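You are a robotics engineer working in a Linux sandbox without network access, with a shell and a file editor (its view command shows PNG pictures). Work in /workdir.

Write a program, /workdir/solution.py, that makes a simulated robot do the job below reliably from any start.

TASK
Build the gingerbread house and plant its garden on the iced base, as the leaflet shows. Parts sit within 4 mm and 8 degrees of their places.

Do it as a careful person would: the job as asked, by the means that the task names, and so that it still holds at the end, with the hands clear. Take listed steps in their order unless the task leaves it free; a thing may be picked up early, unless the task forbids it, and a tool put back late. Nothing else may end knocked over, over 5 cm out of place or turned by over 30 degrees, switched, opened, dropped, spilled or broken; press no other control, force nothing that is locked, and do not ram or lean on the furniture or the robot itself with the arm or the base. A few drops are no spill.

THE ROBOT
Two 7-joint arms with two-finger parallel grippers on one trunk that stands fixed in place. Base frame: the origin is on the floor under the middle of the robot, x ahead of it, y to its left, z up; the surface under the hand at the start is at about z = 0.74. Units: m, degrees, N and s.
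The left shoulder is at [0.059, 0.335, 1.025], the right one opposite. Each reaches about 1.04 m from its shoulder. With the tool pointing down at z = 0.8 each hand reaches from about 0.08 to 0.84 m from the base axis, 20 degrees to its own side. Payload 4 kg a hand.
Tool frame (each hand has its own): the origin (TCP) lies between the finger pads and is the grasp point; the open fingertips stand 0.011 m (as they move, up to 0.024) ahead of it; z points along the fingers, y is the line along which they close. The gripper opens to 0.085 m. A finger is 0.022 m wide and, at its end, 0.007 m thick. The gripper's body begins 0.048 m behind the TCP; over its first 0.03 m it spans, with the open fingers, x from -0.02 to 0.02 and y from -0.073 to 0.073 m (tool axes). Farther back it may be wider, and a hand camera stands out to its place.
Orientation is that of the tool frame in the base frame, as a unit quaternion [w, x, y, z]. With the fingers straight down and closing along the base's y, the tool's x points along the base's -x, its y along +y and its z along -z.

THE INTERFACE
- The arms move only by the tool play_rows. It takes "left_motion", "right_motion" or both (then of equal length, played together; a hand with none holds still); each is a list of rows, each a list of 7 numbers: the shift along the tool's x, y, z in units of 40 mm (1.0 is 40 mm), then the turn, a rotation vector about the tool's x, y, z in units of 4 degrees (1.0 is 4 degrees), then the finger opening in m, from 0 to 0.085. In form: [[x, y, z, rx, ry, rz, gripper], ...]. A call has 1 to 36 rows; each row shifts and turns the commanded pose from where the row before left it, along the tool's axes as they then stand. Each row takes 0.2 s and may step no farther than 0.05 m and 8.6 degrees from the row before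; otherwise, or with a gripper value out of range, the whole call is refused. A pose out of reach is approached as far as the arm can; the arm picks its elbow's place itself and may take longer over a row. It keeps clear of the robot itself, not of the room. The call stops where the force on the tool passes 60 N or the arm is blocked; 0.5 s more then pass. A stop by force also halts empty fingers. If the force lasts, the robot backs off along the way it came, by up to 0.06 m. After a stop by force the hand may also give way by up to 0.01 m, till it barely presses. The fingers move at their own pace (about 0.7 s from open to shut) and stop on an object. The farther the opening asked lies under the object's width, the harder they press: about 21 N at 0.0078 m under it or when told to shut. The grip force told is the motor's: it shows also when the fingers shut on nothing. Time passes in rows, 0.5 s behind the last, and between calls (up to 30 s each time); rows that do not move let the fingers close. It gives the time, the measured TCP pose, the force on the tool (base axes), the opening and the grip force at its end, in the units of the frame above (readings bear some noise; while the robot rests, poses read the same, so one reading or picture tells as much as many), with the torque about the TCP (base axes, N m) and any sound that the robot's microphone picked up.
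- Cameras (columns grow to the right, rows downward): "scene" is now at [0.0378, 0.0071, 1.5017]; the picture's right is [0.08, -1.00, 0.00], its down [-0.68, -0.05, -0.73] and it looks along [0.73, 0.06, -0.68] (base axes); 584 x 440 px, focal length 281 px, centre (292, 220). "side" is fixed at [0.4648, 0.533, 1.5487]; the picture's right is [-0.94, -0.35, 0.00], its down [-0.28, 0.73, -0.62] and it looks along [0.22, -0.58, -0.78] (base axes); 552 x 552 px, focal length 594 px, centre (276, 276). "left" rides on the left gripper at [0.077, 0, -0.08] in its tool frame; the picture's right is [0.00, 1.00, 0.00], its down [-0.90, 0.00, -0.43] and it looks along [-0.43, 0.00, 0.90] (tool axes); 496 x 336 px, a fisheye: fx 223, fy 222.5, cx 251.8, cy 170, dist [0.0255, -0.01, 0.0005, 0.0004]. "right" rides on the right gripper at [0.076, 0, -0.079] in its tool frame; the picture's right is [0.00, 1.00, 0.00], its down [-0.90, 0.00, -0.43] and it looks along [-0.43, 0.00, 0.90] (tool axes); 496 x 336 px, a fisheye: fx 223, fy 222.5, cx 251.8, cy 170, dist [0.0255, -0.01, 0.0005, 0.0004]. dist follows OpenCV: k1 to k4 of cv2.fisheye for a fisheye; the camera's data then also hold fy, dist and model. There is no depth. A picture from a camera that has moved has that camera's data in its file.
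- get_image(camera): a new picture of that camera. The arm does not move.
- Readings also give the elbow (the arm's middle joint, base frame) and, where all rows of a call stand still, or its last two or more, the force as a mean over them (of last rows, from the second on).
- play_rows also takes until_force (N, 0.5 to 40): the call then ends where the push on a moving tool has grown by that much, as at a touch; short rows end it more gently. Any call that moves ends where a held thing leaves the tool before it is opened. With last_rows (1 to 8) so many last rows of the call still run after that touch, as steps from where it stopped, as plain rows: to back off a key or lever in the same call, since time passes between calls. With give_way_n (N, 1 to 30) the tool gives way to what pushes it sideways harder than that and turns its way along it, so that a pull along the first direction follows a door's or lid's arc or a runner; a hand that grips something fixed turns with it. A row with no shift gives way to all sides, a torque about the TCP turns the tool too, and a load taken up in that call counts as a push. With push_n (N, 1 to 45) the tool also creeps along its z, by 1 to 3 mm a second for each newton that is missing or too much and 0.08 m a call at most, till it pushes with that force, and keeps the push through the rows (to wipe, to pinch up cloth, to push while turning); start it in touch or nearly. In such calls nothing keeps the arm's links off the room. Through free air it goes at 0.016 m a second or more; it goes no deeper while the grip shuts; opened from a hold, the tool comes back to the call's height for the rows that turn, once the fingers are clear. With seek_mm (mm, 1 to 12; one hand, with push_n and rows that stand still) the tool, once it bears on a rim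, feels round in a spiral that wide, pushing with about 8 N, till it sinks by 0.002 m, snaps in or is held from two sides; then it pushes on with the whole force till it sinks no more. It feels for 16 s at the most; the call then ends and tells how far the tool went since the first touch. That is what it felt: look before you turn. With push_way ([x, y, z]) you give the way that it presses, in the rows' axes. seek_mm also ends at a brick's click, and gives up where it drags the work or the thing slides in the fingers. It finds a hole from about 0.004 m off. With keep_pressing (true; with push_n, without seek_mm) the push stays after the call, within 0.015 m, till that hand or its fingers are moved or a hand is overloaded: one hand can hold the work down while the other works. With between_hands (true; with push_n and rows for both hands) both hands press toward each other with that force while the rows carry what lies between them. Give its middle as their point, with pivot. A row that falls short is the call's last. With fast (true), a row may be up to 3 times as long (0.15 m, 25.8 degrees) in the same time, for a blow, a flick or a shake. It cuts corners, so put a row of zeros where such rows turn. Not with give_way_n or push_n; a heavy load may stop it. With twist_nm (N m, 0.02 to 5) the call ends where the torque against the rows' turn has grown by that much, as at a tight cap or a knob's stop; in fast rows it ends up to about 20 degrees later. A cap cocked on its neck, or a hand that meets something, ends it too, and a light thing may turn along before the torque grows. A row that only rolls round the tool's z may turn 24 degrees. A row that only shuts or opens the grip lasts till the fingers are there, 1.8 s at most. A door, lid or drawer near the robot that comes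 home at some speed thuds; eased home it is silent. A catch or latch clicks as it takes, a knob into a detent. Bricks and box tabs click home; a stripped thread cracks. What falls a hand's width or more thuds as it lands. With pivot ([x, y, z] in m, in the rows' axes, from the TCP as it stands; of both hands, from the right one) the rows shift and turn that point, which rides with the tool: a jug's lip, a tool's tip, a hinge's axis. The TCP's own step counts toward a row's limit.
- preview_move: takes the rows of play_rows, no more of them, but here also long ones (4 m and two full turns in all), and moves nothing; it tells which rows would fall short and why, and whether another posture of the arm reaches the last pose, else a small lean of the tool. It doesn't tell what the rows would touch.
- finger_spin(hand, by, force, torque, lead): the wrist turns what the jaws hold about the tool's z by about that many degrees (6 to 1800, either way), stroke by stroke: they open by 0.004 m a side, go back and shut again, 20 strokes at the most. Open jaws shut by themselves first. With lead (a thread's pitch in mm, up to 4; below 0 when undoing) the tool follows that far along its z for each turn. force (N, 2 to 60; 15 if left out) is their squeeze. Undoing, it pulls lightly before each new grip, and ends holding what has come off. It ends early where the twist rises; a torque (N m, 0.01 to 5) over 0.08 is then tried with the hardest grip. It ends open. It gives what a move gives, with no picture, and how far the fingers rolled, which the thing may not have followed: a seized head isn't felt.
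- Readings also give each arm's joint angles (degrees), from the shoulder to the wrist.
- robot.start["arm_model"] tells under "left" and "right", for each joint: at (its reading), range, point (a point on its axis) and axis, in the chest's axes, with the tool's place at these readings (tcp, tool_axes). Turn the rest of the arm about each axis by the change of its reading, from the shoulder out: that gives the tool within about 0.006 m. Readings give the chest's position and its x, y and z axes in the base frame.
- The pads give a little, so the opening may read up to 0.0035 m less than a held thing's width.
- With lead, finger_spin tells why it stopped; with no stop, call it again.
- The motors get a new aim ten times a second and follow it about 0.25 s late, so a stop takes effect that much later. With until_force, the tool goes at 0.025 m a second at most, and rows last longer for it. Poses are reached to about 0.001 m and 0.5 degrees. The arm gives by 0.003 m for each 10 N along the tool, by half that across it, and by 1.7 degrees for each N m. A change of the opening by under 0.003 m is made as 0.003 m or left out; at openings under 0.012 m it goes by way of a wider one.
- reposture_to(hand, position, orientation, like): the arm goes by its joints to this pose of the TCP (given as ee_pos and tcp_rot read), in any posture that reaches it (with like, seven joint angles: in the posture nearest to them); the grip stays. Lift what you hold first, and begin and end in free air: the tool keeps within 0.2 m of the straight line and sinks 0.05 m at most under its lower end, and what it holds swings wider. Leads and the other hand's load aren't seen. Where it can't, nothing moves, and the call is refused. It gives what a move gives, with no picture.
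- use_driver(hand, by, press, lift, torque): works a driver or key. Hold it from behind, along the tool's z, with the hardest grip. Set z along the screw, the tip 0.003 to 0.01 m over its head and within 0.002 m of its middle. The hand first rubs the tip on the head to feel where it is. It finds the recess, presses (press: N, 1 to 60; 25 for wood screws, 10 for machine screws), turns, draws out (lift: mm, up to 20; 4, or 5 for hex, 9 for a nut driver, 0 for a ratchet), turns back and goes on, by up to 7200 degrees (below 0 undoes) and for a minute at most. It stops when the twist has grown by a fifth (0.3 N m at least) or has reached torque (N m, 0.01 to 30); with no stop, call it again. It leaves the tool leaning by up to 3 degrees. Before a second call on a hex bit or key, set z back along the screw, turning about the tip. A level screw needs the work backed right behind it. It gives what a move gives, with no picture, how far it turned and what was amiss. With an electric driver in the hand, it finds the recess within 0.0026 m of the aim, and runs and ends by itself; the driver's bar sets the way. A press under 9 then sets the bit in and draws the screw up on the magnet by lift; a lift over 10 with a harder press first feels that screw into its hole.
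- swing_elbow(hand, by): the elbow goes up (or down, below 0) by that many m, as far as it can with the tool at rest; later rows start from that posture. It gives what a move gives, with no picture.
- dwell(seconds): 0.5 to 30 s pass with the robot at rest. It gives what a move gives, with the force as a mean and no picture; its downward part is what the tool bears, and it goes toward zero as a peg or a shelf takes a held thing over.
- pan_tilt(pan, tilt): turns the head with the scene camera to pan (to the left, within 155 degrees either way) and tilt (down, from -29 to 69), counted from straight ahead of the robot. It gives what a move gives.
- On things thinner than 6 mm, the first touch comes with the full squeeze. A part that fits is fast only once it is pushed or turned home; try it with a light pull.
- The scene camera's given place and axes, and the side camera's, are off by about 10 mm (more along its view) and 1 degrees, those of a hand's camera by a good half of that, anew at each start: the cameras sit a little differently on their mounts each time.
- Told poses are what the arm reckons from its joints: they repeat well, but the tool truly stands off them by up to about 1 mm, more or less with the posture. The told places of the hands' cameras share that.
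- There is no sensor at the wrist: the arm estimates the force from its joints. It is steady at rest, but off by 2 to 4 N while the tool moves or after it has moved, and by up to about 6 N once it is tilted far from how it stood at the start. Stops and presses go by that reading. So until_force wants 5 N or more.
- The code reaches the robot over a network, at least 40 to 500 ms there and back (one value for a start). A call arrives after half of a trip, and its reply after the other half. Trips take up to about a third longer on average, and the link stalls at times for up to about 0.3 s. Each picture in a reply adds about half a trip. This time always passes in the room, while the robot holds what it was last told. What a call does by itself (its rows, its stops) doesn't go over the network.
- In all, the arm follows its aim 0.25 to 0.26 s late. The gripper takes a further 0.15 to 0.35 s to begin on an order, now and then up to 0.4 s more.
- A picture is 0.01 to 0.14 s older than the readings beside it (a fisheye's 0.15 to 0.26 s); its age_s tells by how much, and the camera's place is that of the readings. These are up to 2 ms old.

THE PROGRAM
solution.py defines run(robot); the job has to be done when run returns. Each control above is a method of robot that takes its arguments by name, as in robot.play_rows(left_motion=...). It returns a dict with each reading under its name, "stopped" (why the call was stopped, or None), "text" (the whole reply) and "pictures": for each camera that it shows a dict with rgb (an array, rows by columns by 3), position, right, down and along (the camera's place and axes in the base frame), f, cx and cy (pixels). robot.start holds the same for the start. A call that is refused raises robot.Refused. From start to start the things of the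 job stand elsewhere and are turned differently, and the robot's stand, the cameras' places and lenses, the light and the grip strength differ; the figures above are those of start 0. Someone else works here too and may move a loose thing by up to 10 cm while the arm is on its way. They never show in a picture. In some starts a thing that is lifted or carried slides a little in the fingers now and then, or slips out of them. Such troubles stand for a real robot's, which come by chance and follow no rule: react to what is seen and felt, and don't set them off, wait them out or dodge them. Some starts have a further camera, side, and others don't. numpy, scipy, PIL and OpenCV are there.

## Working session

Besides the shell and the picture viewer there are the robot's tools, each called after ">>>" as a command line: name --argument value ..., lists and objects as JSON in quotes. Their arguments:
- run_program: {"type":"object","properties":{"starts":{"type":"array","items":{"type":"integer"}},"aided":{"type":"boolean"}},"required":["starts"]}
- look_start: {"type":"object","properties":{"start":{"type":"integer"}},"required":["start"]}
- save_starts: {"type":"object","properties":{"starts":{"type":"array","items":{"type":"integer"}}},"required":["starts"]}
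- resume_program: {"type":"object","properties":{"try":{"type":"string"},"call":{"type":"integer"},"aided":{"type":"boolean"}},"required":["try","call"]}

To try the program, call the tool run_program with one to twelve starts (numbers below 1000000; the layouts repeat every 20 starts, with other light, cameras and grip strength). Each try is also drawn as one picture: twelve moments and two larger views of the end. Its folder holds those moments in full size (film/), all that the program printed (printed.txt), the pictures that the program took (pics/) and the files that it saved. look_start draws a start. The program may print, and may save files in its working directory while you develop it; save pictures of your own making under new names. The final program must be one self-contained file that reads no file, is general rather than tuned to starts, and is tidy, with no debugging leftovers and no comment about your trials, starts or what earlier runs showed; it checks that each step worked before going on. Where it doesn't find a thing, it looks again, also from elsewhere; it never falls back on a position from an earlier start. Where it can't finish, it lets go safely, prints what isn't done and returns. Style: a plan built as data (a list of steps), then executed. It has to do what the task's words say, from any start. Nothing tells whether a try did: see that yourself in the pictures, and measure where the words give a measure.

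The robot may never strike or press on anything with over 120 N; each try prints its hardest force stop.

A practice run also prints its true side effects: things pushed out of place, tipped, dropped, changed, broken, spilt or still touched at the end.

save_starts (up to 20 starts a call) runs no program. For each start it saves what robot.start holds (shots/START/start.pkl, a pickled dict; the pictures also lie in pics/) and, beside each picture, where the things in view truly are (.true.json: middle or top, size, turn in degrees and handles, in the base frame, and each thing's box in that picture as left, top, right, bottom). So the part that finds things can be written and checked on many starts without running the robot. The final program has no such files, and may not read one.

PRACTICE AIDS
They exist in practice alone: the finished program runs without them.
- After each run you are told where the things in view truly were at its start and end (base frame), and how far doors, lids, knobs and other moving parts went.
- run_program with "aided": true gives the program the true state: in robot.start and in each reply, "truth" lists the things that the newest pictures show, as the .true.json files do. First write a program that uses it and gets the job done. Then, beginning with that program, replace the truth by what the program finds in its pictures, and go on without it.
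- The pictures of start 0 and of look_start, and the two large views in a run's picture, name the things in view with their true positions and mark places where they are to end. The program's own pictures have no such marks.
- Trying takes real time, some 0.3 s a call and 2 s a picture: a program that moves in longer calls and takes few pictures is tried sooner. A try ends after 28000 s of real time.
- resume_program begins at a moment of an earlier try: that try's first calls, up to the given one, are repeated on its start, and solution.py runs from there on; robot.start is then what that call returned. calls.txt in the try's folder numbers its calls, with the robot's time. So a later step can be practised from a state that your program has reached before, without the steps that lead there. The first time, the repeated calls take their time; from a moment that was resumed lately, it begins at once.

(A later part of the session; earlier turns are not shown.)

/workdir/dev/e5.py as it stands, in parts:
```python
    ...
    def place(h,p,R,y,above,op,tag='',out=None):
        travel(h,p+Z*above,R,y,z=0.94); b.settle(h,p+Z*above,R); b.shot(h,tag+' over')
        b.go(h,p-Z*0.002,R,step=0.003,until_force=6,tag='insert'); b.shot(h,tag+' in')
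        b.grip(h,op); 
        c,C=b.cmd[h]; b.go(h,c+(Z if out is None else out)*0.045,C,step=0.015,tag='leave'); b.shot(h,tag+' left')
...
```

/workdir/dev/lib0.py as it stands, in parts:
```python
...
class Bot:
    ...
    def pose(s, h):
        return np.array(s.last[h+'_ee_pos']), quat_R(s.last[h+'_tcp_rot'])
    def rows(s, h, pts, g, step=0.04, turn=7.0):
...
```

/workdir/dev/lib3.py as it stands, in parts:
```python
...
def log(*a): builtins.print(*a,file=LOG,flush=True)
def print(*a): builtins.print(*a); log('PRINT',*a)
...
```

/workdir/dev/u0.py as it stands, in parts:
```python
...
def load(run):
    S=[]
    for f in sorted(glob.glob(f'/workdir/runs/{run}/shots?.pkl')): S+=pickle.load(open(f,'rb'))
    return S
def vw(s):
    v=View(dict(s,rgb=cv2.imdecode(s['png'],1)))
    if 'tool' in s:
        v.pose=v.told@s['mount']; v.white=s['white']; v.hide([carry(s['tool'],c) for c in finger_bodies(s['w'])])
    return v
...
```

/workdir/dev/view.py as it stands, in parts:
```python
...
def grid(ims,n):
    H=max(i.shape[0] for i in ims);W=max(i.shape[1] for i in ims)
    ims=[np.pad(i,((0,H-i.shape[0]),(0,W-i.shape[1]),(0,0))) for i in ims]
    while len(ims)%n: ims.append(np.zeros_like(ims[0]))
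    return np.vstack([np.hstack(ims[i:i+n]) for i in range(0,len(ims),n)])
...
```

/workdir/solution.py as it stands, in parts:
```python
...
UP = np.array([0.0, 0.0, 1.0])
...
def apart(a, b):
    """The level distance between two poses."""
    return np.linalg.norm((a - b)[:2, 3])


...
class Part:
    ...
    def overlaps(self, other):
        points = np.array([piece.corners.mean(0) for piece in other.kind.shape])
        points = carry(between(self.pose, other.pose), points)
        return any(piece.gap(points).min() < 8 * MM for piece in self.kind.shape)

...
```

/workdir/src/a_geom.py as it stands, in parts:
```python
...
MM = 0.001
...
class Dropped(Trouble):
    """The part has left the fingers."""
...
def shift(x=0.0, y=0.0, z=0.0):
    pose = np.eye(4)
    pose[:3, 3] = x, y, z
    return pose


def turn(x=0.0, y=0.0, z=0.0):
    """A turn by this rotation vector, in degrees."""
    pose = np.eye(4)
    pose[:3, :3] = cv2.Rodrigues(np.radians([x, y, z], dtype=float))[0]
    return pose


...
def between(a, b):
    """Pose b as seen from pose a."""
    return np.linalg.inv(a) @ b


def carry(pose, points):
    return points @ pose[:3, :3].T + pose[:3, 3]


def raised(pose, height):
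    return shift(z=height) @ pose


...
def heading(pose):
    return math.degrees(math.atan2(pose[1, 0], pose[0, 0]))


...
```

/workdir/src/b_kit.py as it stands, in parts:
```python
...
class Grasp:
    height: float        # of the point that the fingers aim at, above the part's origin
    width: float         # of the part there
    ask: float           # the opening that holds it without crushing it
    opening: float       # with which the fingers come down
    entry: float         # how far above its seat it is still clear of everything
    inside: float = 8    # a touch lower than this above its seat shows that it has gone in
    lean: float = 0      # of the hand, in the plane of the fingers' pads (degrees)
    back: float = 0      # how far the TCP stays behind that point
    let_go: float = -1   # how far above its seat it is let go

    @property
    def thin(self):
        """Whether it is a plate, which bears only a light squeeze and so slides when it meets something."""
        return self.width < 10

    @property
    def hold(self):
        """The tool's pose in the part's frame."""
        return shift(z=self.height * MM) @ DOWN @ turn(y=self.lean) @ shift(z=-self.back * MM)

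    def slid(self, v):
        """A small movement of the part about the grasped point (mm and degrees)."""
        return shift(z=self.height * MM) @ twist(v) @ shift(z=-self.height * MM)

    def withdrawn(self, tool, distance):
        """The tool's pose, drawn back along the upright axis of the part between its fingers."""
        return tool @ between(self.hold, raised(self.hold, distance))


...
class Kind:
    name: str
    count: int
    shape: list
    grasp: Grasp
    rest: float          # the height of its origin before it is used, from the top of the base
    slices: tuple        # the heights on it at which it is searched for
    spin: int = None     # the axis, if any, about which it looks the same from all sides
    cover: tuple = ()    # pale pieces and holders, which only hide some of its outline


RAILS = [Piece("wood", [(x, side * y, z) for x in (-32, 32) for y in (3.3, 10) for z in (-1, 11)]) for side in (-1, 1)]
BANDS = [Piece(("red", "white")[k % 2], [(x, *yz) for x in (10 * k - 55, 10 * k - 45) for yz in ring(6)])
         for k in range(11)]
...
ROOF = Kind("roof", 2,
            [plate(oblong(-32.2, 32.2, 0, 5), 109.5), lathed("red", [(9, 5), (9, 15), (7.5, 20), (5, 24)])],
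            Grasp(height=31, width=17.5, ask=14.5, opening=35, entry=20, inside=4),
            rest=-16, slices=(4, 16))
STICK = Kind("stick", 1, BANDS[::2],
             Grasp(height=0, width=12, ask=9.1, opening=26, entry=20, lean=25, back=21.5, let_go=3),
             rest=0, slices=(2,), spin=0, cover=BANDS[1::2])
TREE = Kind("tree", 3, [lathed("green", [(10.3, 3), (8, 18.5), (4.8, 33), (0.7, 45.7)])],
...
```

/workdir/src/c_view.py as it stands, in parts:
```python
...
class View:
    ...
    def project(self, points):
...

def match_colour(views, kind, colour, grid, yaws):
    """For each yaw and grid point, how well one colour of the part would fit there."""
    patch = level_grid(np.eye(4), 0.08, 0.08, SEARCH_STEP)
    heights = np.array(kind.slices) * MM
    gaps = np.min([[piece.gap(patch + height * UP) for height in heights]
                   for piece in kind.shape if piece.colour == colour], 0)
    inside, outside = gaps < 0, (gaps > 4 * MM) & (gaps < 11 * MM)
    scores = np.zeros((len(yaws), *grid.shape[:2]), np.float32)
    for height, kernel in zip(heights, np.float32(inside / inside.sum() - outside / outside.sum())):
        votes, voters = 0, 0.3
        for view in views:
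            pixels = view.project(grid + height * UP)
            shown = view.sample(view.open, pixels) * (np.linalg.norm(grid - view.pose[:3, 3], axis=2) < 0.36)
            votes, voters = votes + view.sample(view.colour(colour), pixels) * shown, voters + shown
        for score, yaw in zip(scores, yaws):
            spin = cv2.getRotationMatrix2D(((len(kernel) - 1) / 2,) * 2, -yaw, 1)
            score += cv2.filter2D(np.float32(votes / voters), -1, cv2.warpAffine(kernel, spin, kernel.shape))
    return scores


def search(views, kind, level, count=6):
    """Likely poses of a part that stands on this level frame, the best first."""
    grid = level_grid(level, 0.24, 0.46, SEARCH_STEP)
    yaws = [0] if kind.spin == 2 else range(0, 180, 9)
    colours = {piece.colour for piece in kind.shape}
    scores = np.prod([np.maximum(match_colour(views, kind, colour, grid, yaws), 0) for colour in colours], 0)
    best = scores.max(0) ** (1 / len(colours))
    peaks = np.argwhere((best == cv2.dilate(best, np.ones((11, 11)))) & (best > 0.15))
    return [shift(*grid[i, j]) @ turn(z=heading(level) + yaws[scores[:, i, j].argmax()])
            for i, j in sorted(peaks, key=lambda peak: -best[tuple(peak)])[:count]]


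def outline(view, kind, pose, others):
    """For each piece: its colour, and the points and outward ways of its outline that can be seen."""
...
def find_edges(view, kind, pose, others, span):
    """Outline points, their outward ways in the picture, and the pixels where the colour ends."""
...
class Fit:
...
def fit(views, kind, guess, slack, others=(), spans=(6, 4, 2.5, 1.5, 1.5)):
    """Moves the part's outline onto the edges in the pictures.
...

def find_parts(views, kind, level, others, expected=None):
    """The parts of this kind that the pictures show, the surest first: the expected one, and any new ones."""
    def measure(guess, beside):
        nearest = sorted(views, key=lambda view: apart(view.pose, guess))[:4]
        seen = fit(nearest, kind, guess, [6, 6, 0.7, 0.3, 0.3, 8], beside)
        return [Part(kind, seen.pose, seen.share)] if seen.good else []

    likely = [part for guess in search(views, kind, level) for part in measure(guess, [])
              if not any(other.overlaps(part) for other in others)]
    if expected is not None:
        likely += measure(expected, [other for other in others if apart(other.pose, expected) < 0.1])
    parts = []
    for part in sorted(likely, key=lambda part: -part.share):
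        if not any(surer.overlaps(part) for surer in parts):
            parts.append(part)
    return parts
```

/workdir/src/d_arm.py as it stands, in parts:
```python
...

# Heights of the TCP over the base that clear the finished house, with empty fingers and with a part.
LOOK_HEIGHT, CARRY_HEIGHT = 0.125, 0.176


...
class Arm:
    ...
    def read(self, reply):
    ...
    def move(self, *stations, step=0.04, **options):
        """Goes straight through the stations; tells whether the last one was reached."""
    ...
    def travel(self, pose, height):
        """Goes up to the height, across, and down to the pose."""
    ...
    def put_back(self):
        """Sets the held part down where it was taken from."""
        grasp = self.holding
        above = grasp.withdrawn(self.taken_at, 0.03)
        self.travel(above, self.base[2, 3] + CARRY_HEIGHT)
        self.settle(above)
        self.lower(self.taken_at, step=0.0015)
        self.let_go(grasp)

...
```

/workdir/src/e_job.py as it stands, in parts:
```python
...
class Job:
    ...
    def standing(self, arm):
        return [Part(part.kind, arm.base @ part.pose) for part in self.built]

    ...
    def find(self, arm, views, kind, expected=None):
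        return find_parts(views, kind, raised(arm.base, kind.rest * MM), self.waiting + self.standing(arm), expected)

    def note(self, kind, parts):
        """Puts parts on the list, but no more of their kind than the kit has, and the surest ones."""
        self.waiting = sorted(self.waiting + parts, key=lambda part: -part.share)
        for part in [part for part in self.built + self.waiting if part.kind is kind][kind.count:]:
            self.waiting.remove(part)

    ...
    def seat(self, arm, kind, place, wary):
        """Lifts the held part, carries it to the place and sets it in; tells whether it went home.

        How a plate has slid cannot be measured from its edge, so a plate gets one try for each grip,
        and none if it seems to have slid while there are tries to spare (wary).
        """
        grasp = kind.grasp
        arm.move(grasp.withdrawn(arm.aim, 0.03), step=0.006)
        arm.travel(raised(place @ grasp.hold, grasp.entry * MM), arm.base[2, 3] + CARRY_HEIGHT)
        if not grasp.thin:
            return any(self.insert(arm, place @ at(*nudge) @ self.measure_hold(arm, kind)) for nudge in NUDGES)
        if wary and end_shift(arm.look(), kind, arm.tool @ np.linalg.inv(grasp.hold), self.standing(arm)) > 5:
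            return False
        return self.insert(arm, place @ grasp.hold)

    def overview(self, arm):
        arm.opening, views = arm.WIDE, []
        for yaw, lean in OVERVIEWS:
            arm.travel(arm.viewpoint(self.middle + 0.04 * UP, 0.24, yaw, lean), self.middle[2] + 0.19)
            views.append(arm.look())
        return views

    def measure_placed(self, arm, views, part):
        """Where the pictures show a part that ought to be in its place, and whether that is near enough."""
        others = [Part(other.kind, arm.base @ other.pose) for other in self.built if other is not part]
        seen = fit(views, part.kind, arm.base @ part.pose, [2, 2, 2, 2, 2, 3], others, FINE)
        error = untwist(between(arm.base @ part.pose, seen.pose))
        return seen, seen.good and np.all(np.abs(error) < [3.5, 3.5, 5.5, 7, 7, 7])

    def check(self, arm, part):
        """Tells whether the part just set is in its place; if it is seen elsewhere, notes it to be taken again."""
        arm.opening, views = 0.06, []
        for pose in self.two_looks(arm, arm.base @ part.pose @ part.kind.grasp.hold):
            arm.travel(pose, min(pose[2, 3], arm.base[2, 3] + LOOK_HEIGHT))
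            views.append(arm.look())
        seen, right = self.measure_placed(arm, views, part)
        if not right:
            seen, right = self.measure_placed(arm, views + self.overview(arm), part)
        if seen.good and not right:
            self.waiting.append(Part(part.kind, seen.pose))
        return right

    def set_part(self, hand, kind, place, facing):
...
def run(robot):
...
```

View /workdir/v/w3.png

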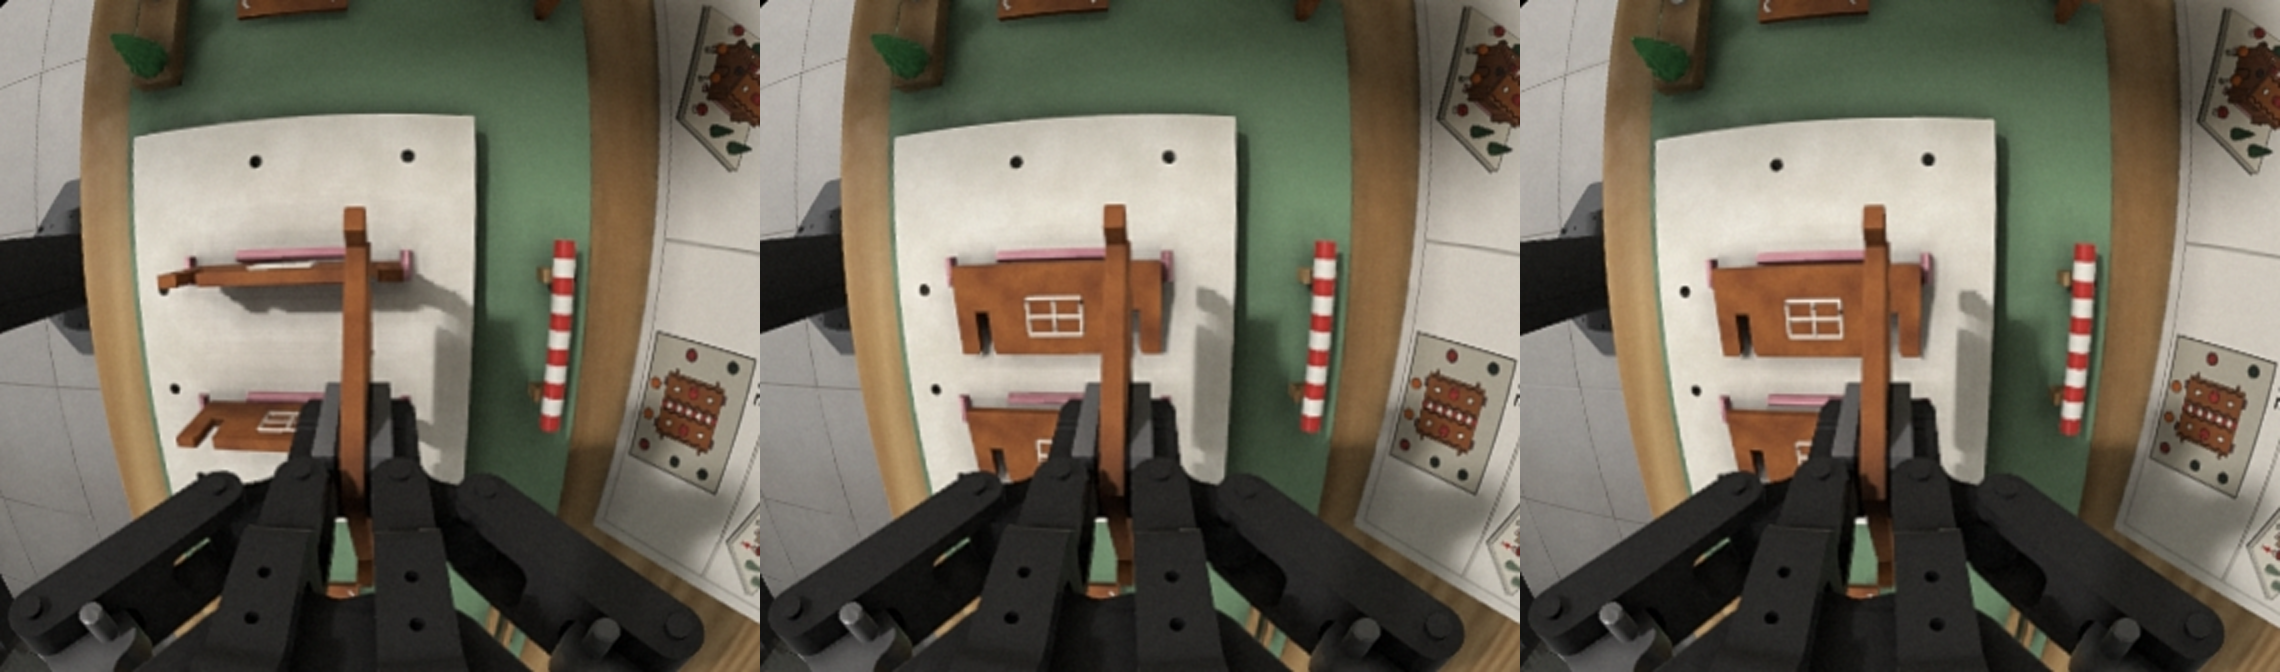

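```bash
cd /workdir; python - <<'E'
import re
def sub(f,a,b):
    s=open(f).read(); assert s.count(a)==1,(f,a,s.count(a)); open(f,'w').write(s.replace(a,b))
sub('src/b_kit.py',"""    let_go: float = -1   # how far above its seat it is let go
""","""    let_go: float = -1   # how far above its seat it is let go
    carry: float = 176   # the height of the TCP over the base at which it clears the house
""")
sub('src/b_kit.py',"entry=20, inside=4),","entry=20, inside=4, carry=138),")
sub('src/b_kit.py',"""    cover: tuple = ()    # pale pieces and holders, which only hide some of its outline
""","""    cover: tuple = ()    # pale pieces and holders, which only hide some of its outline
    fallen: tuple = ()   # the heights of its origin, if it can be taken again as it lies after a fall
""")
sub('src/b_kit.py',"rest=-16, slices=(4, 16))","rest=-16, slices=(4, 16), fallen=(-20, -8, 0))")
sub('src/b_kit.py',"spin=0, cover=BANDS[1::2])","spin=0, cover=BANDS[1::2], fallen=(-18, -10, 6))")
sub('src/d_arm.py',"""# Heights of the TCP over the base that clear the finished house, with empty fingers and with a part.
LOOK_HEIGHT, CARRY_HEIGHT = 0.125, 0.176
""","""LOOK_HEIGHT = 0.125  # of the TCP over the base, at which empty fingers clear the finished house
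""")
sub('src/d_arm.py',"self.travel(above, self.base[2, 3] + CARRY_HEIGHT)","self.travel(above, self.base[2, 3] + grasp.carry * MM)")
sub('src/e_job.py',"""        arm.travel(raised(place @ grasp.hold, grasp.entry * MM), arm.base[2, 3] + CARRY_HEIGHT)
""","""        level = shift(*place[:3, 3]) @ turn(z=heading(place)) @ grasp.hold
        level[2, 3] = arm.base[2, 3] + grasp.carry * MM
        arm.travel(level, level[2, 3])
        arm.move(raised(place @ grasp.hold, grasp.entry * MM))
""")
E
cat > dev/inj2.py <<'E'


# ======== injection: the fingers open somewhere on the way with a roof; then look round and go on by the truth
import os
_rng=np.random.default_rng(int.from_bytes(os.urandom(4),'little')); _play=Arm.play; _D=dict(armed=False,n={})
_seat=Job.seat
def seat(s,arm,kind,place,wary):
    k=_D['n'].get(STATE['step'],0)
    if kind in DROP_KINDS and k<DROPS: _D['n'][STATE['step']]=k+1; _D['armed']=True; _D['row']=int(_rng.integers(*DROP_ROWS))
    try: return _seat(s,arm,kind,place,wary)
    finally: _D['armed']=False
Job.seat=seat
def play(s,rows,**k):
    if _D['armed'] and s.holding:
        r=_D['row']; _D['row']-=len(rows)
        if r<len(rows):
            _D['armed']=False; rows=[list(x) for x in rows[:r+3]]
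            for x in rows[r:]: x[6]=s.opening+0.012
            try: _play(s,rows+[[0]*6+[s.opening+0.012]]*2,**k)
            finally: log('    INJECT drop near',(between(s.base,s.tool)[:3,3]*1000).round(0))
            s.holding=None; s.aim=s.tool; raise Dropped('x')
    return _play(s,rows,**k)
Arm.play=play
DROP_KINDS=(ROOF,); DROPS=3; DROP_ROWS=(6,27)
PLAN=[p for p in PLAN if not any(w in p[0] for w in ('tree','lolli','toad','stick','whole'))]
E
sed -n '/^def search/,/^def outline/p' src/c_view.py | head -5
```

```text
def search(views, kind, level, count=6):
    """Likely poses of a part that stands on this level frame, the best first."""
    grid = level_grid(level, 0.24, 0.46, SEARCH_STEP)
    yaws = [0] if kind.spin == 2 else range(0, 180, 9)
    colours = {piece.colour for piece in kind.shape}
```

```bash
cd /workdir; python - <<'E'
def sub(f,a,b):
    s=open(f).read(); assert s.count(a)==1,(f,a,s.count(a)); open(f,'w').write(s.replace(a,b))
s=open('src/c_view.py').read()
i=s.index('def find_parts')
s=s[:i]+'''def measure(views, kind, guess, others):
    """The part near this guess: upright on that level or, if that fits clearly better, fallen and askew."""
    nearest = sorted(views, key=lambda view: apart(view.pose, guess))[:4]
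    beside = [other for other in others if apart(other.pose, guess) < 0.12]
    seen = fit(nearest, kind, guess, [6, 6, 0.7, 0.3, 0.3, 8], beside)
    if kind.fallen and seen.share < 0.85:
        askew = fit(nearest, kind, guess, [8] * 6, beside, (10, 8, 6, 4, 2.5, 1.5, 1.5))
        if askew.share > max(0.6, seen.share + 0.1):
            seen = askew
    return [Part(kind, seen.pose, seen.share)] if seen.good else []


def find_parts(views, kind, levels, others, expected=None):
    """The parts of this kind that the pictures show, the surest first: the expected one, and any new ones."""
    def new(part):
        return not any(other.overlaps(part) for other in others)

    guesses = [guess for level in levels for guess in search(views, kind, level) if new(Part(kind, guess))]
    likely = [part for guess in guesses for part in measure(views, kind, guess, others) if new(part)]
    if expected is not None:
        likely += measure(views, kind, expected, others)
    parts = []
    for part in sorted(likely, key=lambda part: -part.share):
        if not any(surer.overlaps(part) for surer in parts):
            parts.append(part)
    return parts

'''
open('src/c_view.py','w').write(s)
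f='src/c_view.py'
sub(f,'def match_colour(views, kind, colour, grid, yaws):','def match_colour(views, kind, colour, grid, normal, yaws):')
sub(f,'pixels = view.project(grid + height * UP)','pixels = view.project(grid + height * normal)')
sub(f,'''"""Likely poses of a part that stands on this level frame, the best first."""''','''"""Likely poses of a part whose origin lies in this frame's x-y plane, the best first."""''')
sub(f,'''    scores = np.prod([np.maximum(match_colour(views, kind, colour, grid, yaws), 0) for colour in colours], 0)
''','''    scores = np.prod([match_colour(views, kind, colour, grid, level[:3, 2], yaws).clip(0) for colour in colours], 0)
''')
sub(f,'''shift(*grid[i, j]) @ turn(z=heading(level) + yaws[scores[:, i, j].argmax()])''','''shift(*(grid[i, j] - level[:3, 3])) @ level @ turn(z=yaws[scores[:, i, j].argmax()])''')
f='src/e_job.py'
sub(f,'''        return find_parts(views, kind, raised(arm.base, kind.rest * MM), self.waiting + self.standing(arm), expected)
''','''        levels = [raised(arm.base, height * MM) for height in (kind.rest, *kind.fallen)]
        return find_parts(views, kind, levels, self.waiting + self.standing(arm), expected)
''')
sub(f,'''        seen, right = self.measure_placed(arm, views, part)
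        if not right:
            seen, right = self.measure_placed(arm, views + self.overview(arm), part)
        if seen.good and not right:
            self.waiting.append(Part(part.kind, seen.pose))
        return right
''','''        if self.measure_placed(arm, views, part)[1]:
            return True
        views += self.overview(arm)
        seen, right = self.measure_placed(arm, views, part)
        if not right:
            self.note(part.kind, find_parts(views, part.kind, [arm.base @ part.pose],
                                            self.waiting + self.standing(arm), seen.pose))
        return right
''')
E
cat > dev/mk.sh <<'E'
#!/bin/bash
# mk.sh [dev [extra file]]
cd /workdir; cat src/[a-e]_*.py > solution.py
[ "$1" = dev ] && cat dev/lib3.py >> solution.py
[ -n "$2" ] && cat $2 >> solution.py
python -m py_compile solution.py && rm -rf __pycache__; wc -l solution.py
E
cat dev/u4.py; dev/mk.sh dev dev/inj2.py
```

```text
"""survey check on recorded runs"""
from u0 import *
import collections
TRUE=dict(gable=[(793,235),(793,-255)],wall=[(723,235),(723,-255)],roof=[(648,235),(648,-255)],stick=[(799,-10)],tree=[(568,155),(568,251),(568,-250)],lollipop=[(568,203),(568,-310)],toadstool=[(568,299),(568,-190)])
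R=collections.defaultdict(list)
for run in sorted(sum([glob.glob('/workdir/runs/%s_*'%r) for r in sys.argv[1:]],[])):
    S=load(run.split('/')[-1]); W=[]; t=time.time()
    for h in('right','left'):
        Q=[s for s in S if s['step']=='find the parts on the '+h]; V=[vw(s) for s in Q]
        for K in KINDS: W+=find_parts(V,K,raised(Q[0]['base'],K.rest*MM),W)
    for K in KINDS:
        P=[p for p in W if p.kind is K]; E=[np.linalg.norm(p.pose[:2,3]*1000-TRUE[K.name],axis=1).min() for p in P]
        R[K.name]+=[(p.share,e) for p,e in zip(P,E) if e<5]
        if len(P)!=K.count or max(E)>5: print(run[-3:],K.name,[(round(p.share,2),p.pose[:2,3]*1000) for p in P])
for k,v in R.items(): v=np.array(v); print(k,len(v),'share %.2f-%.2f err %.1f'%(v[:,0].min(),v[:,0].max(),v[:,1].max()))
print(time.time()-t)
1145 solution.py
```

>>> run_program --starts '[122,123,124,125]' --aided true

```text
start 122: the program ran to its end; ended at 669 s after 468 calls; force stops 0; side effects: none; picture: runs/029_start122/film.png
truly, at the start (base frame, m): gingerbread wall middle [0.723, 0.235, 0.773], turned -90.0 degrees; gingerbread gable middle [0.793, 0.235, 0.792], turned -90.0 degrees; gingerbread roof middle [0.648, 0.235, 0.759], turned 0.0 degrees; gingerbread wall middle [0.723, -0.255, 0.773], turned -90.0 degrees; gingerbread gable middle [0.793, -0.255, 0.792], turned -90.0 degrees; gingerbread roof middle [0.648, -0.255, 0.759], turned 0.0 degrees; peppermint stick middle [0.799, -0.01, 0.764], turned 0.0 degrees; sugar tree middle [0.568, 0.155, 0.78], turned -90.0 degrees; sugar tree middle [0.568, 0.251, 0.78], turned -90.0 degrees; sugar tree middle [0.568, -0.25, 0.78], turned -90.0 degrees; orange lollipop middle [0.568, 0.203, 0.78], turned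 -90.0 degrees; orange lollipop middle [0.568, -0.31, 0.78], turned -90.0 degrees; red toadstool middle [0.568, 0.299, 0.771], turned -90.0 degrees; red toadstool middle [0.568, -0.19, 0.771], turned -90.0 degrees; iced base middle [0.653, -0.01, 0.759], turned -90.0 degrees; green work board middle [0.683, -0.01, 0.752], turned -90.0 degrees
truly, at the end (base frame, m): gingerbread wall middle [0.654, 0.03, 0.789], turned 179.0 degrees; gingerbread gable middle [0.613, -0.01, 0.808], turned -90.0 degrees; gingerbread roof middle [0.654, 0.025, 0.842], turned 90.0 degrees; gingerbread wall middle [0.653, -0.05, 0.789], turned 0.0 degrees; gingerbread gable middle [0.694, -0.01, 0.808], turned -90.0 degrees; gingerbread roof middle [0.654, -0.045, 0.842], turned -90.0 degrees; peppermint stick middle [0.799, -0.01, 0.764], turned 0.0 degrees; sugar tree middle [0.568, 0.155, 0.78], turned -90.0 degrees; sugar tree middle [0.568, 0.251, 0.78], turned -90.0 degrees; sugar tree middle [0.568, -0.25, 0.78], turned -90.0 degrees; orange lollipop middle [0.568, 0.203, 0.78], turned -90.0 degrees; orange lollipop middle [0.568, -0.31, 0.78], turned -90.0 degrees; red toadstool middle [0.568, 0.299, 0.771], turned -90.0 degrees; red toadstool middle [0.568, -0.19, 0.771], turned -90.0 degrees
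The roof slipped out of the fingers; looking for it.
The roof slipped out of the fingers; looking for it.
The roof slipped out of the fingers; looking for it.
The roof slipped out of the fingers; looking for it.
The house is built and the garden planted.

start 123: the program ran to its end; ended at 786 s after 464 calls; force stops 0; side effects: none; picture: runs/029_start123/film.png
truly, at the start (base frame, m): gingerbread wall middle [0.723, 0.235, 0.773], turned -90.0 degrees; gingerbread gable middle [0.793, 0.235, 0.792], turned -90.0 degrees; gingerbread roof middle [0.648, 0.235, 0.759], turned 0.0 degrees; gingerbread wall middle [0.723, -0.255, 0.773], turned -90.0 degrees; gingerbread gable middle [0.793, -0.255, 0.792], turned -90.0 degrees; gingerbread roof middle [0.648, -0.255, 0.759], turned 0.0 degrees; peppermint stick middle [0.799, -0.01, 0.764], turned 0.0 degrees; sugar tree middle [0.568, 0.155, 0.78], turned -90.0 degrees; sugar tree middle [0.568, 0.251, 0.78], turned -90.0 degrees; sugar tree middle [0.568, -0.25, 0.78], turned -90.0 degrees; orange lollipop middle [0.568, 0.203, 0.78], turned -90.0 degrees; orange lollipop middle [0.568, -0.31, 0.78], turned -90.0 degrees; red toadstool middle [0.568, 0.299, 0.771], turned -90.0 degrees; red toadstool middle [0.568, -0.19, 0.771], turned -90.0 degrees; iced base middle [0.653, -0.01, 0.759], turned -90.0 degrees; green work board middle [0.683, -0.01, 0.752], turned -90.0 degrees
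truly, at the end (base frame, m): gingerbread wall middle [0.653, 0.03, 0.789], turned 179.0 degrees; gingerbread gable middle [0.612, -0.01, 0.808], turned -90.0 degrees; gingerbread roof middle [0.653, 0.024, 0.842], turned 89.0 degrees; gingerbread wall middle [0.653, -0.05, 0.789], turned -1.0 degrees; gingerbread gable middle [0.693, -0.011, 0.808], turned -90.0 degrees; gingerbread roof middle [0.652, -0.045, 0.842], turned -91.0 degrees; peppermint stick middle [0.799, -0.01, 0.764], turned 0.0 degrees; sugar tree middle [0.568, 0.155, 0.78], turned -90.0 degrees; sugar tree middle [0.568, 0.251, 0.78], turned -90.0 degrees; sugar tree middle [0.568, -0.25, 0.78], turned -90.0 degrees; orange lollipop middle [0.568, 0.203, 0.78], turned -90.0 degrees; orange lollipop middle [0.568, -0.31, 0.78], turned -90.0 degrees; red toadstool middle [0.568, 0.299, 0.771], turned -90.0 degrees; red toadstool middle [0.568, -0.19, 0.771], turned -90.0 degrees
The roof slipped out of the fingers; looking for it.
The roof slipped out of the fingers; looking for it.
The roof slipped out of the fingers; looking for it.
The roof slipped out of the fingers; looking for it.
The house is built and the garden planted.

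start 124: the program ran to its end; ended at 554 s after 420 calls; force stops 0; side effects: none; picture: runs/029_start124/film.png
truly, at the start (base frame, m): gingerbread wall middle [0.723, 0.235, 0.773], turned -90.0 degrees; gingerbread gable middle [0.793, 0.235, 0.792], turned -90.0 degrees; gingerbread roof middle [0.648, 0.235, 0.759], turned 0.0 degrees; gingerbread wall middle [0.723, -0.255, 0.773], turned -90.0 degrees; gingerbread gable middle [0.793, -0.255, 0.792], turned -90.0 degrees; gingerbread roof middle [0.648, -0.255, 0.759], turned 0.0 degrees; peppermint stick middle [0.799, -0.01, 0.764], turned 0.0 degrees; sugar tree middle [0.568, 0.155, 0.78], turned -90.0 degrees; sugar tree middle [0.568, 0.251, 0.78], turned -90.0 degrees; sugar tree middle [0.568, -0.25, 0.78], turned -90.0 degrees; orange lollipop middle [0.568, 0.203, 0.78], turned -90.0 degrees; orange lollipop middle [0.568, -0.31, 0.78], turned -90.0 degrees; red toadstool middle [0.568, 0.299, 0.771], turned -90.0 degrees; red toadstool middle [0.568, -0.19, 0.771], turned -90.0 degrees; iced base middle [0.653, -0.01, 0.759], turned -90.0 degrees; green work board middle [0.683, -0.01, 0.752], turned -90.0 degrees
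truly, at the end (base frame, m): gingerbread wall middle [0.653, 0.03, 0.789], turned 180.0 degrees; gingerbread gable middle [0.613, -0.009, 0.808], turned -90.0 degrees; gingerbread roof middle [0.651, 0.026, 0.842], turned 89.0 degrees; gingerbread wall middle [0.654, -0.05, 0.789], turned 0.0 degrees; gingerbread gable middle [0.694, -0.01, 0.808], turned -89.0 degrees; gingerbread roof middle [0.655, -0.044, 0.842], turned -90.0 degrees; peppermint stick middle [0.799, -0.01, 0.764], turned 0.0 degrees; sugar tree middle [0.568, 0.155, 0.78], turned -90.0 degrees; sugar tree middle [0.568, 0.251, 0.78], turned -90.0 degrees; sugar tree middle [0.568, -0.25, 0.78], turned -90.0 degrees; orange lollipop middle [0.568, 0.203, 0.78], turned -90.0 degrees; orange lollipop middle [0.568, -0.31, 0.78], turned -90.0 degrees; red toadstool middle [0.568, 0.299, 0.771], turned -90.0 degrees; red toadstool middle [0.568, -0.19, 0.771], turned -90.0 degrees
The roof slipped out of the fingers; looking for it.
The roof slipped out of the fingers; looking for it.
The roof slipped out of the fingers; looking for it.
The house is built and the garden planted.

start 125: the program ran to its end; ended at 838 s after 590 calls; force stops 0; side effects: none; picture: runs/029_start125/film.png
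truly, at the start (base frame, m): gingerbread wall middle [0.723, 0.235, 0.773], turned -90.0 degrees; gingerbread gable middle [0.793, 0.235, 0.792], turned -90.0 degrees; gingerbread roof middle [0.648, 0.235, 0.759], turned 0.0 degrees; gingerbread wall middle [0.723, -0.255, 0.773], turned -90.0 degrees; gingerbread gable middle [0.793, -0.255, 0.792], turned -90.0 degrees; gingerbread roof middle [0.648, -0.255, 0.759], turned 0.0 degrees; peppermint stick middle [0.799, -0.01, 0.764], turned 0.0 degrees; sugar tree middle [0.568, 0.155, 0.78], turned -90.0 degrees; sugar tree middle [0.568, 0.251, 0.78], turned -90.0 degrees; sugar tree middle [0.568, -0.25, 0.78], turned -90.0 degrees; orange lollipop middle [0.568, 0.203, 0.78], turned -90.0 degrees; orange lollipop middle [0.568, -0.31, 0.78], turned -90.0 degrees; red toadstool middle [0.568, 0.299, 0.771], turned -90.0 degrees; red toadstool middle [0.568, -0.19, 0.771], turned -90.0 degrees; iced base middle [0.653, -0.01, 0.759], turned -90.0 degrees; green work board middle [0.683, -0.01, 0.752], turned -90.0 degrees
truly, at the end (base frame, m): gingerbread wall middle [0.653, 0.03, 0.789], turned -180.0 degrees; gingerbread gable middle [0.613, -0.01, 0.808], turned -90.0 degrees; gingerbread roof middle [0.653, 0.026, 0.842], turned 90.0 degrees; gingerbread wall middle [0.653, -0.05, 0.789], turned 0.0 degrees; gingerbread gable middle [0.693, -0.009, 0.808], turned -90.0 degrees; gingerbread roof middle [0.652, -0.044, 0.842], turned -90.0 degrees; peppermint stick middle [0.799, -0.01, 0.764], turned 0.0 degrees; sugar tree middle [0.568, 0.155, 0.78], turned -90.0 degrees; sugar tree middle [0.568, 0.251, 0.78], turned -90.0 degrees; sugar tree middle [0.568, -0.25, 0.78], turned -90.0 degrees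; orange lollipop middle [0.568, 0.203, 0.78], turned -90.0 degrees; orange lollipop middle [0.568, -0.31, 0.78], turned -90.0 degrees; red toadstool middle [0.568, 0.299, 0.771], turned -90.0 degrees; red toadstool middle [0.568, -0.19, 0.771], turned -90.0 degrees
The roof slipped out of the fingers; looking for it.
The roof slipped out of the fingers; looking for it.
The roof slipped out of the fingers; looking for it.
The roof slipped out of the fingers; looking for it.
The house is built and the garden planted.
```

```bash
cd /workdir; for d in runs/029_*; do echo $d; sed -n '/== left roof/,$p' $d/log.txt | grep -v "fit reach\|lower\|File\|\^\^\|fit measure_hold\|grip" | cut -c1-170 | head -40; done
```

```text
runs/029_start122
== left roof #298 t=0
    parts roof [55, 56] [(648.8, 234.4, 747.9, 0.2)] shares [0.91, 0.91, 0.91, 0.9, 0.89, 0.83, 0.66, 0.4, 0.4, 0.39, 0.39, 0.38, 0.18, 0.12, 0.09, 0.08, 0.05, 0.03, 0.02
    INJECT drop near [ -1.0  64.0 138.0]
PRINT The roof slipped out of the fingers; looking for it.
    fit measure_placed roof [58, 59] [ 0.7 -0.4  0.9 -0.5 -0.9  0.5] 0.03/214 err[-95.1   3.1  17.6] tilt0
    fit measure_placed roof [58, 59, 60, 61, 62] [ 0.7 -0.6 -0.8 -3.3  2.2 -0.8] 0.06/544 err[-96.9  -0.9  10.6] tilt0
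    parts roof [58, 59, 60, 61, 62] [(656.2, 93.5, 763.9, -117.3)] shares [0.91, 0.29, 0.16, 0.15, 0.08, 0.03]
    parts roof [63, 64] [(656.5, 93.6, 762.3, 62.8)] shares [0.9, 0.9, 0.9, 0.88, 0.86, 0.82, 0.67, 0.66, 0.14, 0.04]
    INJECT drop near [  1.0  45.0 115.0]
PRINT The roof slipped out of the fingers; looking for it.
    fit measure_placed roof [66, 67] [-0.9 -2.4  0.1  1.4 -1.3  1.3] 0.67/219 err[-1.9 -0.9 -0.0] tilt35
== right roof #387 t=0
    parts roof [68, 69] [(647.9, -255.8, 748.3, 0.1)] shares [0.97, 0.97, 0.97, 0.95, 0.9, 0.7, 0.0, 0.0]
    INJECT drop near [ -2.0 -27.0 138.0]
PRINT The roof slipped out of the fingers; looking for it.
    fit measure_placed roof [71, 72] [ 0.7 -4.9 -0.5  0.3 -1.0  0.1] 0.84/230 err[ 0.3  0.2 -0.3] tilt35
    fit measure_placed roof [71, 72, 73, 74, 75] [ 0.9 -5.0 -0.6  0.3 -1.0  0.0] 0.87/561 err[ 0.6  0.1 -0.4] tilt35
    parts roof [71, 72, 73, 74, 75] [(648.2, -38.7, 831.5, -90.0)] shares [0.91, 0.91, 0.18, 0.17, 0.15, 0.15]
    parts roof [76, 77] [(648.3, -38.9, 831.9, -89.9)] shares [0.89, 0.85, 0.83, 0.81, 0.71, 0.71, 0.68, 0.67, 0.67, 0.65, 0.59, 0.44, 0.36, 0.28, 0.26, 0.26, 0.25, 0.24,
    INJECT drop near [ -0.0 -45.0 100.0]
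PRINT The roof slipped out of the fingers; looking for it.
    fit measure_placed roof [80, 81] [ 0.8  0.4 -0.1  0.3 -0.8 -0.1] 0.88/217 err[ 0.4 -0.5  0.0] tilt35
== take the hands away #467 t=0
PRINT The house is built and the garden planted.
end t=669 calls 468 shots 82
runs/029_start123
== left roof #285 t=0
    parts roof [55, 56] [(649.2, 234.2, 747.0, 0.3)] shares [0.88, 0.88, 0.88, 0.85, 0.85, 0.84, 0.78, 0.58, 0.38, 0.36, 0.07, 0.07, 0.03, 0.03, 0.03, 0.02, 0.0, 0.0]
      stop left stopped in row 4 (left hand): the held thing left the tool; the comman [-0.6  0.2 -1.1]
    INJECT drop near [ -3.0 236.0 137.0]
PRINT The roof slipped out of the fingers; looking for it.
    fit measure_placed roof [58, 59] [ 0.1 -1.3  0.0 -0.4 -0.0 -0.0] 0.00/206 err[-220.7   -6.6  -52.4] tilt0
    fit measure_placed roof [58, 59, 60, 61, 62] [-2.0 -0.7 -2.4 -3.8  2.4  0.2] 0.03/486 err[-221.0   -2.9  -64.7] tilt0
    parts roof [58, 59, 60, 61, 62] [] shares [0.29, 0.16, 0.15, 0.14, 0.14, 0.13, 0.12, 0.11]
    parts roof [63, 64, 65, 66] [(648.3, 235.0, 746.9, 0.1)] shares [0.77, 0.77, 0.77, 0.77, 0.77, 0.76, 0.75, 0.52, 0.19, 0.14]
    parts roof [67, 68] [(648.6, 235.0, 747.5, 0.1)] shares [0.89, 0.88, 0.88, 0.87, 0.87, 0.8, 0.56, 0.22, 0.19, 0.05, 0.04, 0.03, 0.0, 0.0, 0.0, 0.0, 0.0, 0.0, 0.0]
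    INJECT drop near [ -2.0 118.0 138.0]
PRINT The roof slipped out of the fingers; looking for it.
    fit measure_placed roof [70, 71] [-1.2 -0.0 -1.0 -0.6  1.1  1.4] 0.00/209 err[-133.5   -1.1   -8.5] tilt11
    fit measure_placed roof [70, 71, 72, 73, 74] [-1.3 -0.8 -1.1 -2.6  2.2  1.5] 0.03/480 err[-133.8   -2.1  -11.3] tilt11
    parts roof [70, 71, 72, 73, 74] [(648.5, 130.9, 755.4, -139.0)] shares [0.82, 0.49, 0.29, 0.17, 0.12, 0.1, 0.1, 0.03]
    parts roof [75, 76] [(650.3, 132.8, 758.8, 42.8)] shares [0.92, 0.92, 0.92, 0.92, 0.72, 0.7, 0.63, 0.63, 0.63, 0.6, 0.28, 0.27, 0.16, 0.11, 0.1, 0.08, 0.06, 0.05]
    INJECT drop near [  0.0  45.0 115.0]
PRINT The roof slipped out of the fingers; looking for it.
    fit measure_placed roof [79, 80] [-1.1 -1.1 -0.3  2.1 -1.6  1.2] 0.59/205 err[-1.8 -0.5 -0.2] tilt35
== right roof #432 t=0
    parts roof [81, 82] [(648.8, -255.4, 747.9, 0.0)] shares [0.9, 0.9, 0.9, 0.9, 0.89, 0.84, 0.56, 0.54, 0.1, 0.1, 0.06, 0.06, 0.05, 0.04, 0.03, 0.02, 0.01, 0.01, 0.0]
    INJECT drop near [ -0.0 -42.0 119.0]
PRINT The roof slipped out of the fingers; looking for it.
    fit measure_placed roof [84, 85] [-0.1 -1.4 -0.2  0.2 -1.7 -1.3] 0.72/214 err[-0.8 -0.5  0.5] tilt35
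== take the hands away #463 t=0
PRINT The house is built and the garden planted.
end t=786 calls 464 shots 86
runs/029_start124
== left roof #303 t=0
    parts roof [55, 56] [(648.2, 235.4, 748.0, -0.1)] shares [0.9, 0.89, 0.89, 0.89, 0.88, 0.77, 0.54, 0.4, 0.39, 0.39, 0.37, 0.13, 0.05, 0.04, 0.03, 0.0, 0.0, 0.0, 0.0]
    INJECT drop near [ -0.0  45.0 115.0]
PRINT The roof slipped out of the fingers; looking for it.
    fit measure_placed roof [58, 59] [-0.1  0.9  0.2  1.8 -1.3  0.3] 0.61/210 err[-0.3 -0.1  1.1] tilt35
== right roof #339 t=0
    parts roof [60, 61] [(648.7, -254.5, 746.8, 0.2)] shares [0.9, 0.9, 0.88, 0.87, 0.87, 0.79, 0.6, 0.22, 0.14, 0.13, 0.09, 0.0, 0.0]
    INJECT drop near [ -1.0 -61.0 139.0]
PRINT The roof slipped out of the fingers; looking for it.
    fit measure_placed roof [63, 64] [-0.1  1.8  0.5  0.4 -1.6  0.1] 0.04/224 err[58.2  3.6 38.6] tilt35
    fit measure_placed roof [63, 64, 65, 66, 67] [-4.9  2.9  3.9  0.6 -1.5 -1.4] 0.06/478 err[53.3  6.3 42.2] tilt35
    parts roof [63, 64, 65, 66, 67] [(648.3, -103.9, 761.6, -59.4)] shares [0.73, 0.29, 0.23, 0.07, 0.07, 0.05]
    parts roof [68, 69] [(649.3, -106.4, 764.5, 118.3)] shares [0.93, 0.93, 0.93, 0.88, 0.77, 0.72, 0.69, 0.69, 0.68, 0.51, 0.5, 0.49, 0.43, 0.42, 0.23, 0.21, 0.19, 0.13,
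    INJECT drop near [  0.0 -45.0 115.0]
PRINT The roof slipped out of the fingers; looking for it.
    fit measure_placed roof [71, 72] [-1.3  2.1  0.3 -0.1 -1.6 -1.3] 0.75/223 err[-1.4 -0.4 -0.1] tilt35
== take the hands away #419 t=0
PRINT The house is built and the garden planted.
end t=554 calls 420 shots 73
runs/029_start125
== left roof #314 t=0
    parts roof [55, 56] [(649.0, 183.7, 744.9, 0.6)] shares [0.83, 0.55, 0.54, 0.53, 0.53, 0.53, 0.53, 0.51, 0.5, 0.49, 0.49, 0.49, 0.48, 0.48, 0.45, 0.44, 0.43, 0.43, 0.
    parts roof [57, 58] [(708.3, -27.8, 760.2, 34.4), (647.6, 184.5, 747.4, 0.8), (647.8, -32.9, 752.2, 15.0)] shares [0.94, 0.89, 0.89, 0.88, 0.87, 0.87, 0.8, 0.67, 0.62
    INJECT drop near [ -0.0  47.0 118.0]
PRINT The roof slipped out of the fingers; looking for it.
    fit measure_placed roof [61, 62] [-0.2 -0.8  0.2  0.8 -1.3  2.3] 0.65/216 err[-1.3 -0.5  0.1] tilt35
== right roof #363 t=0
    parts roof [63, 64] [(648.3, -254.5, 747.4, -0.0)] shares [0.87, 0.86, 0.86, 0.86, 0.85, 0.84, 0.81, 0.54, 0.1, 0.06, 0.01, 0.01]
    INJECT drop near [  -2.0 -209.0  139.0]
PRINT The roof slipped out of the fingers; looking for it.
    fit measure_placed roof [66, 67] [ 0.4  1.5 -1.1 -1.7  1.7  5.3] 0.04/193 err[54.0 -6.1 40.6] tilt35
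    fit measure_placed roof [66, 67, 68, 69, 70] [ 0.9  4.0 -0.3  2.0  1.2  1.4] 0.06/525 err[55.3  4.0 40.8] tilt35
    parts roof [66, 67, 68, 69, 70] [] shares [0.45, 0.27, 0.15, 0.13, 0.12, 0.12, 0.08, 0.08, 0.06, 0.04]
    parts roof [71, 72, 73, 74] [(648.5, -241.2, 747.6, -4.5)] shares [0.75, 0.75, 0.75, 0.75, 0.75, 0.75, 0.71, 0.54, 0.12, 0.0]
    parts roof [75, 76] [(649.2, -240.9, 746.7, -4.4)] shares [1.0, 0.86, 0.86, 0.86, 0.85, 0.85, 0.85, 0.8, 0.54, 0.12, 0.08, 0.07, 0.0, 0.0]
    INJECT drop near [  -2.0 -214.0  138.0]
PRINT The roof slipped out of the fingers; looking for it.
    fit measure_placed roof [78, 79] [ 0.0 -0.7 -0.5 -1.8  1.4  5.3] 0.02/191 err[53.7 -8.3 40.8] tilt35
    fit measure_placed roof [78, 79, 80, 81, 82] [1.3 1.5 0.7 2.8 2.0 1.1] 0.06/533 err[54.7  2.7 42.7] tilt35
    parts roof [78, 79, 80, 81, 82] [] shares [0.45, 0.31, 0.22, 0.16, 0.13, 0.1, 0.1, 0.09, 0.08, 0.05]
    parts roof [83, 84, 85, 86] [(648.0, -241.3, 747.2, -4.3)] shares [0.75, 0.75, 0.75, 0.75, 0.75, 0.75, 0.71, 0.53, 0.06, 0.06]
    parts roof [87, 88] [(648.6, -241.1, 747.0, -4.5)] shares [0.86, 0.86, 0.86, 0.86, 0.86, 0.84, 0.83, 0.82, 0.74, 0.54, 0.08, 0.04, 0.0, 0.0]
    INJECT drop near [  -1.0 -146.0  138.0]
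PRINT The roof slipped out of the fingers; looking for it.
    fit measure_placed roof [90, 91] [0.0 0.0 0.0 0.0 0.0 0.0] 0.00/208 err[55.6 -0.7 40.2] tilt35
    fit measure_placed roof [90, 91, 92, 93, 94] [1.0 1.7 2.1 1.7 2.4 1.0] 0.06/540 err[53.9  1.9 44.6] tilt35
    parts roof [90, 91, 92, 93, 94] [] shares [0.36, 0.34, 0.34, 0.2, 0.18, 0.17, 0.15, 0.14, 0.11, 0.1, 0.09, 0.05]
    parts roof [95, 96, 97, 98] [(649.4, -181.3, 757.6, 151.8)] shares [0.75, 0.75, 0.75, 0.75, 0.62, 0.57, 0.55, 0.53, 0.31, 0.28, 0.16, 0.1, 0.07, 0.03]
    parts roof [99, 100] [(650.1, -181.6, 756.0, 152.1)] shares [0.83, 0.83, 0.83, 0.83, 0.83, 0.79, 0.59, 0.55, 0.51, 0.5, 0.33, 0.24, 0.23, 0.14, 0.0, 0.0, 0.0, 0.0, 0.
    fit measure_placed roof [103, 104] [-0.9  0.2 -1.2 -0.7 -1.9 -0.9] 0.67/207 err[-1.3  0.2 -0.5] tilt35
== take the hands away #589 t=0
PRINT The house is built and the garden planted.
end t=838 calls 590 shots 105
```

```bash
cd /workdir; cat > dev/w4.py <<'E'
from u0 import *
import re
from multiprocessing import Pool
T=lambda s:(s['truth']['things'] if isinstance(s['truth'],dict) else s['truth'])
def built(step,base):
    out=[]
    for p in PLAN:
        if p[0]==step: break
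        if p[1] is Job.set_part: out.append(Part(p[3],base@p[4]))
    return out
def stats(V,K,pose,O):
    r={}
    for v in sorted(V,key=lambda view: apart(view.pose, pose))[:4]:
        cols=[c for c,_,_ in outline(v,K,pose,O)]
        for c in set(p.colour for p in K.shape):
            import copy; K2=copy.copy(K); K2.shape=[p for p in K.shape if p.colour==c]; K2.cover=list(K.cover)+[p for p in K.shape if p.colour!=c]
            for pts,ways,px,ok in find_edges(v,K2,pose,O,1.5):
                d=np.abs(((v.project(carry(pose,pts))-px)*ways).sum(1)-0.4); r.setdefault(c,[]).extend(ok&(d<1.3))
    return {c:(len(x),round(float(np.mean(x)),2)) for c,x in sorted(r.items())}
def one(run):
    S=load(run); out=[]
    for l in open(f'/workdir/runs/{run}/log.txt'):
        m=re.match(r'\s+parts (roof|stick) (\[[^\]]*\])',l)
        if not m: continue
        K=ROOF if m.group(1)=='roof' else STICK
        idx=eval(m.group(2)); s=S[idx[-1]]; V=[vw(S[i]) for i in idx]; b=s['base']; O=built(s['step'],b) if 'find' not in s['step'] else []
        for p in find_parts(V,K,[raised(b,h*MM) for h in (K.rest,*K.fallen)],O):
            c=carry(p.pose,np.array([0,0,0.0115*(K is ROOF)])); e=min([np.linalg.norm(c-t['centre']) for i in idx for t in T(S[i]) if K.name in t['name']]+[9])*1000
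            out.append((e,K.name,run[-3:],idx,round(p.share,2),stats(V,K,p.pose,O),(p.pose[:3,3]*1000).round(0)))
    return out
if __name__=='__main__':
    runs=[d.split('/')[-1] for r in sys.argv[1:] for d in sorted(glob.glob('/workdir/runs/%s_*'%r))]
    R=sum(Pool(4).map(one,runs),[])
    for K in('roof','stick'):
        good=[r for r in R if r[0]<4 and r[1]==K]; print(K,len(good))
        for c in ('brown','red'):
            if c in good[0][5]:
                a=np.array([r[5].get(c,(0,0)) for r in good]); print(' ',c,'n',np.sort(a[:,0])[:5],'share',np.sort(a[:,1])[:8].round(2).tolist())
    for r in R:
        if r[0]>=4: print('%.0f'%r[0],*r[1:])
E
nproc; cd dev; time python w4.py 029 028
```

```text
2
roof 70
  brown n [ 77.0  77.0  78.0 131.0 186.0] share [0.53, 0.7, 0.77, 0.77, 0.79, 0.79, 0.79, 0.79]
  red n [18.0 19.0 19.0 21.0 21.0] share [0.44, 0.56, 0.6, 0.62, 0.68, 0.7, 0.71, 0.71]
stick 25
  red n [152.0 154.0 156.0 157.0 158.0] share [0.57, 0.63, 0.67, 0.67, 0.7, 0.7, 0.7, 0.7]
9 roof 122 [58, 59, 60, 61, 62] 0.52 {'brown': (265, 0.37), 'red': (63, 0.76)} [ 646.0 -250.0  755.0]
6 stick 123 [27, 28, 29, 30] 0.66 {'red': (154, 0.58)} [796.0  -8.0 769.0]
5 stick 124 [12, 13, 14, 15] 0.73 {'red': (166, 0.71)} [796.0 -12.0 768.0]
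7 stick 124 [27, 28, 29, 30] 0.69 {'red': (151, 0.61)} [796.0  -7.0 769.0]
223 roof 125 [57, 58] 0.94 {'brown': (11, 0.91)} [708.0 -28.0 760.0]
220 roof 125 [57, 58] 0.67 {'red': (8, 0.75)} [648.0 -33.0 752.0]
6 stick 116 [12, 13, 14, 15] 0.66 {'red': (170, 0.63)} [796.0 -12.0 768.0]
8 stick 118 [12, 13, 14, 15] 0.64 {'red': (163, 0.63)} [796.0 -15.0 770.0]
6 stick 119 [12, 13, 14, 15] 0.69 {'red': (165, 0.67)} [796.0 -14.0 768.0]
6 stick 120 [12, 13, 14, 15] 0.72 {'red': (151, 0.7)} [796.0 -13.0 768.0]
real	3m0.768s
user	5m43.112s
sys	0m1.952s
```

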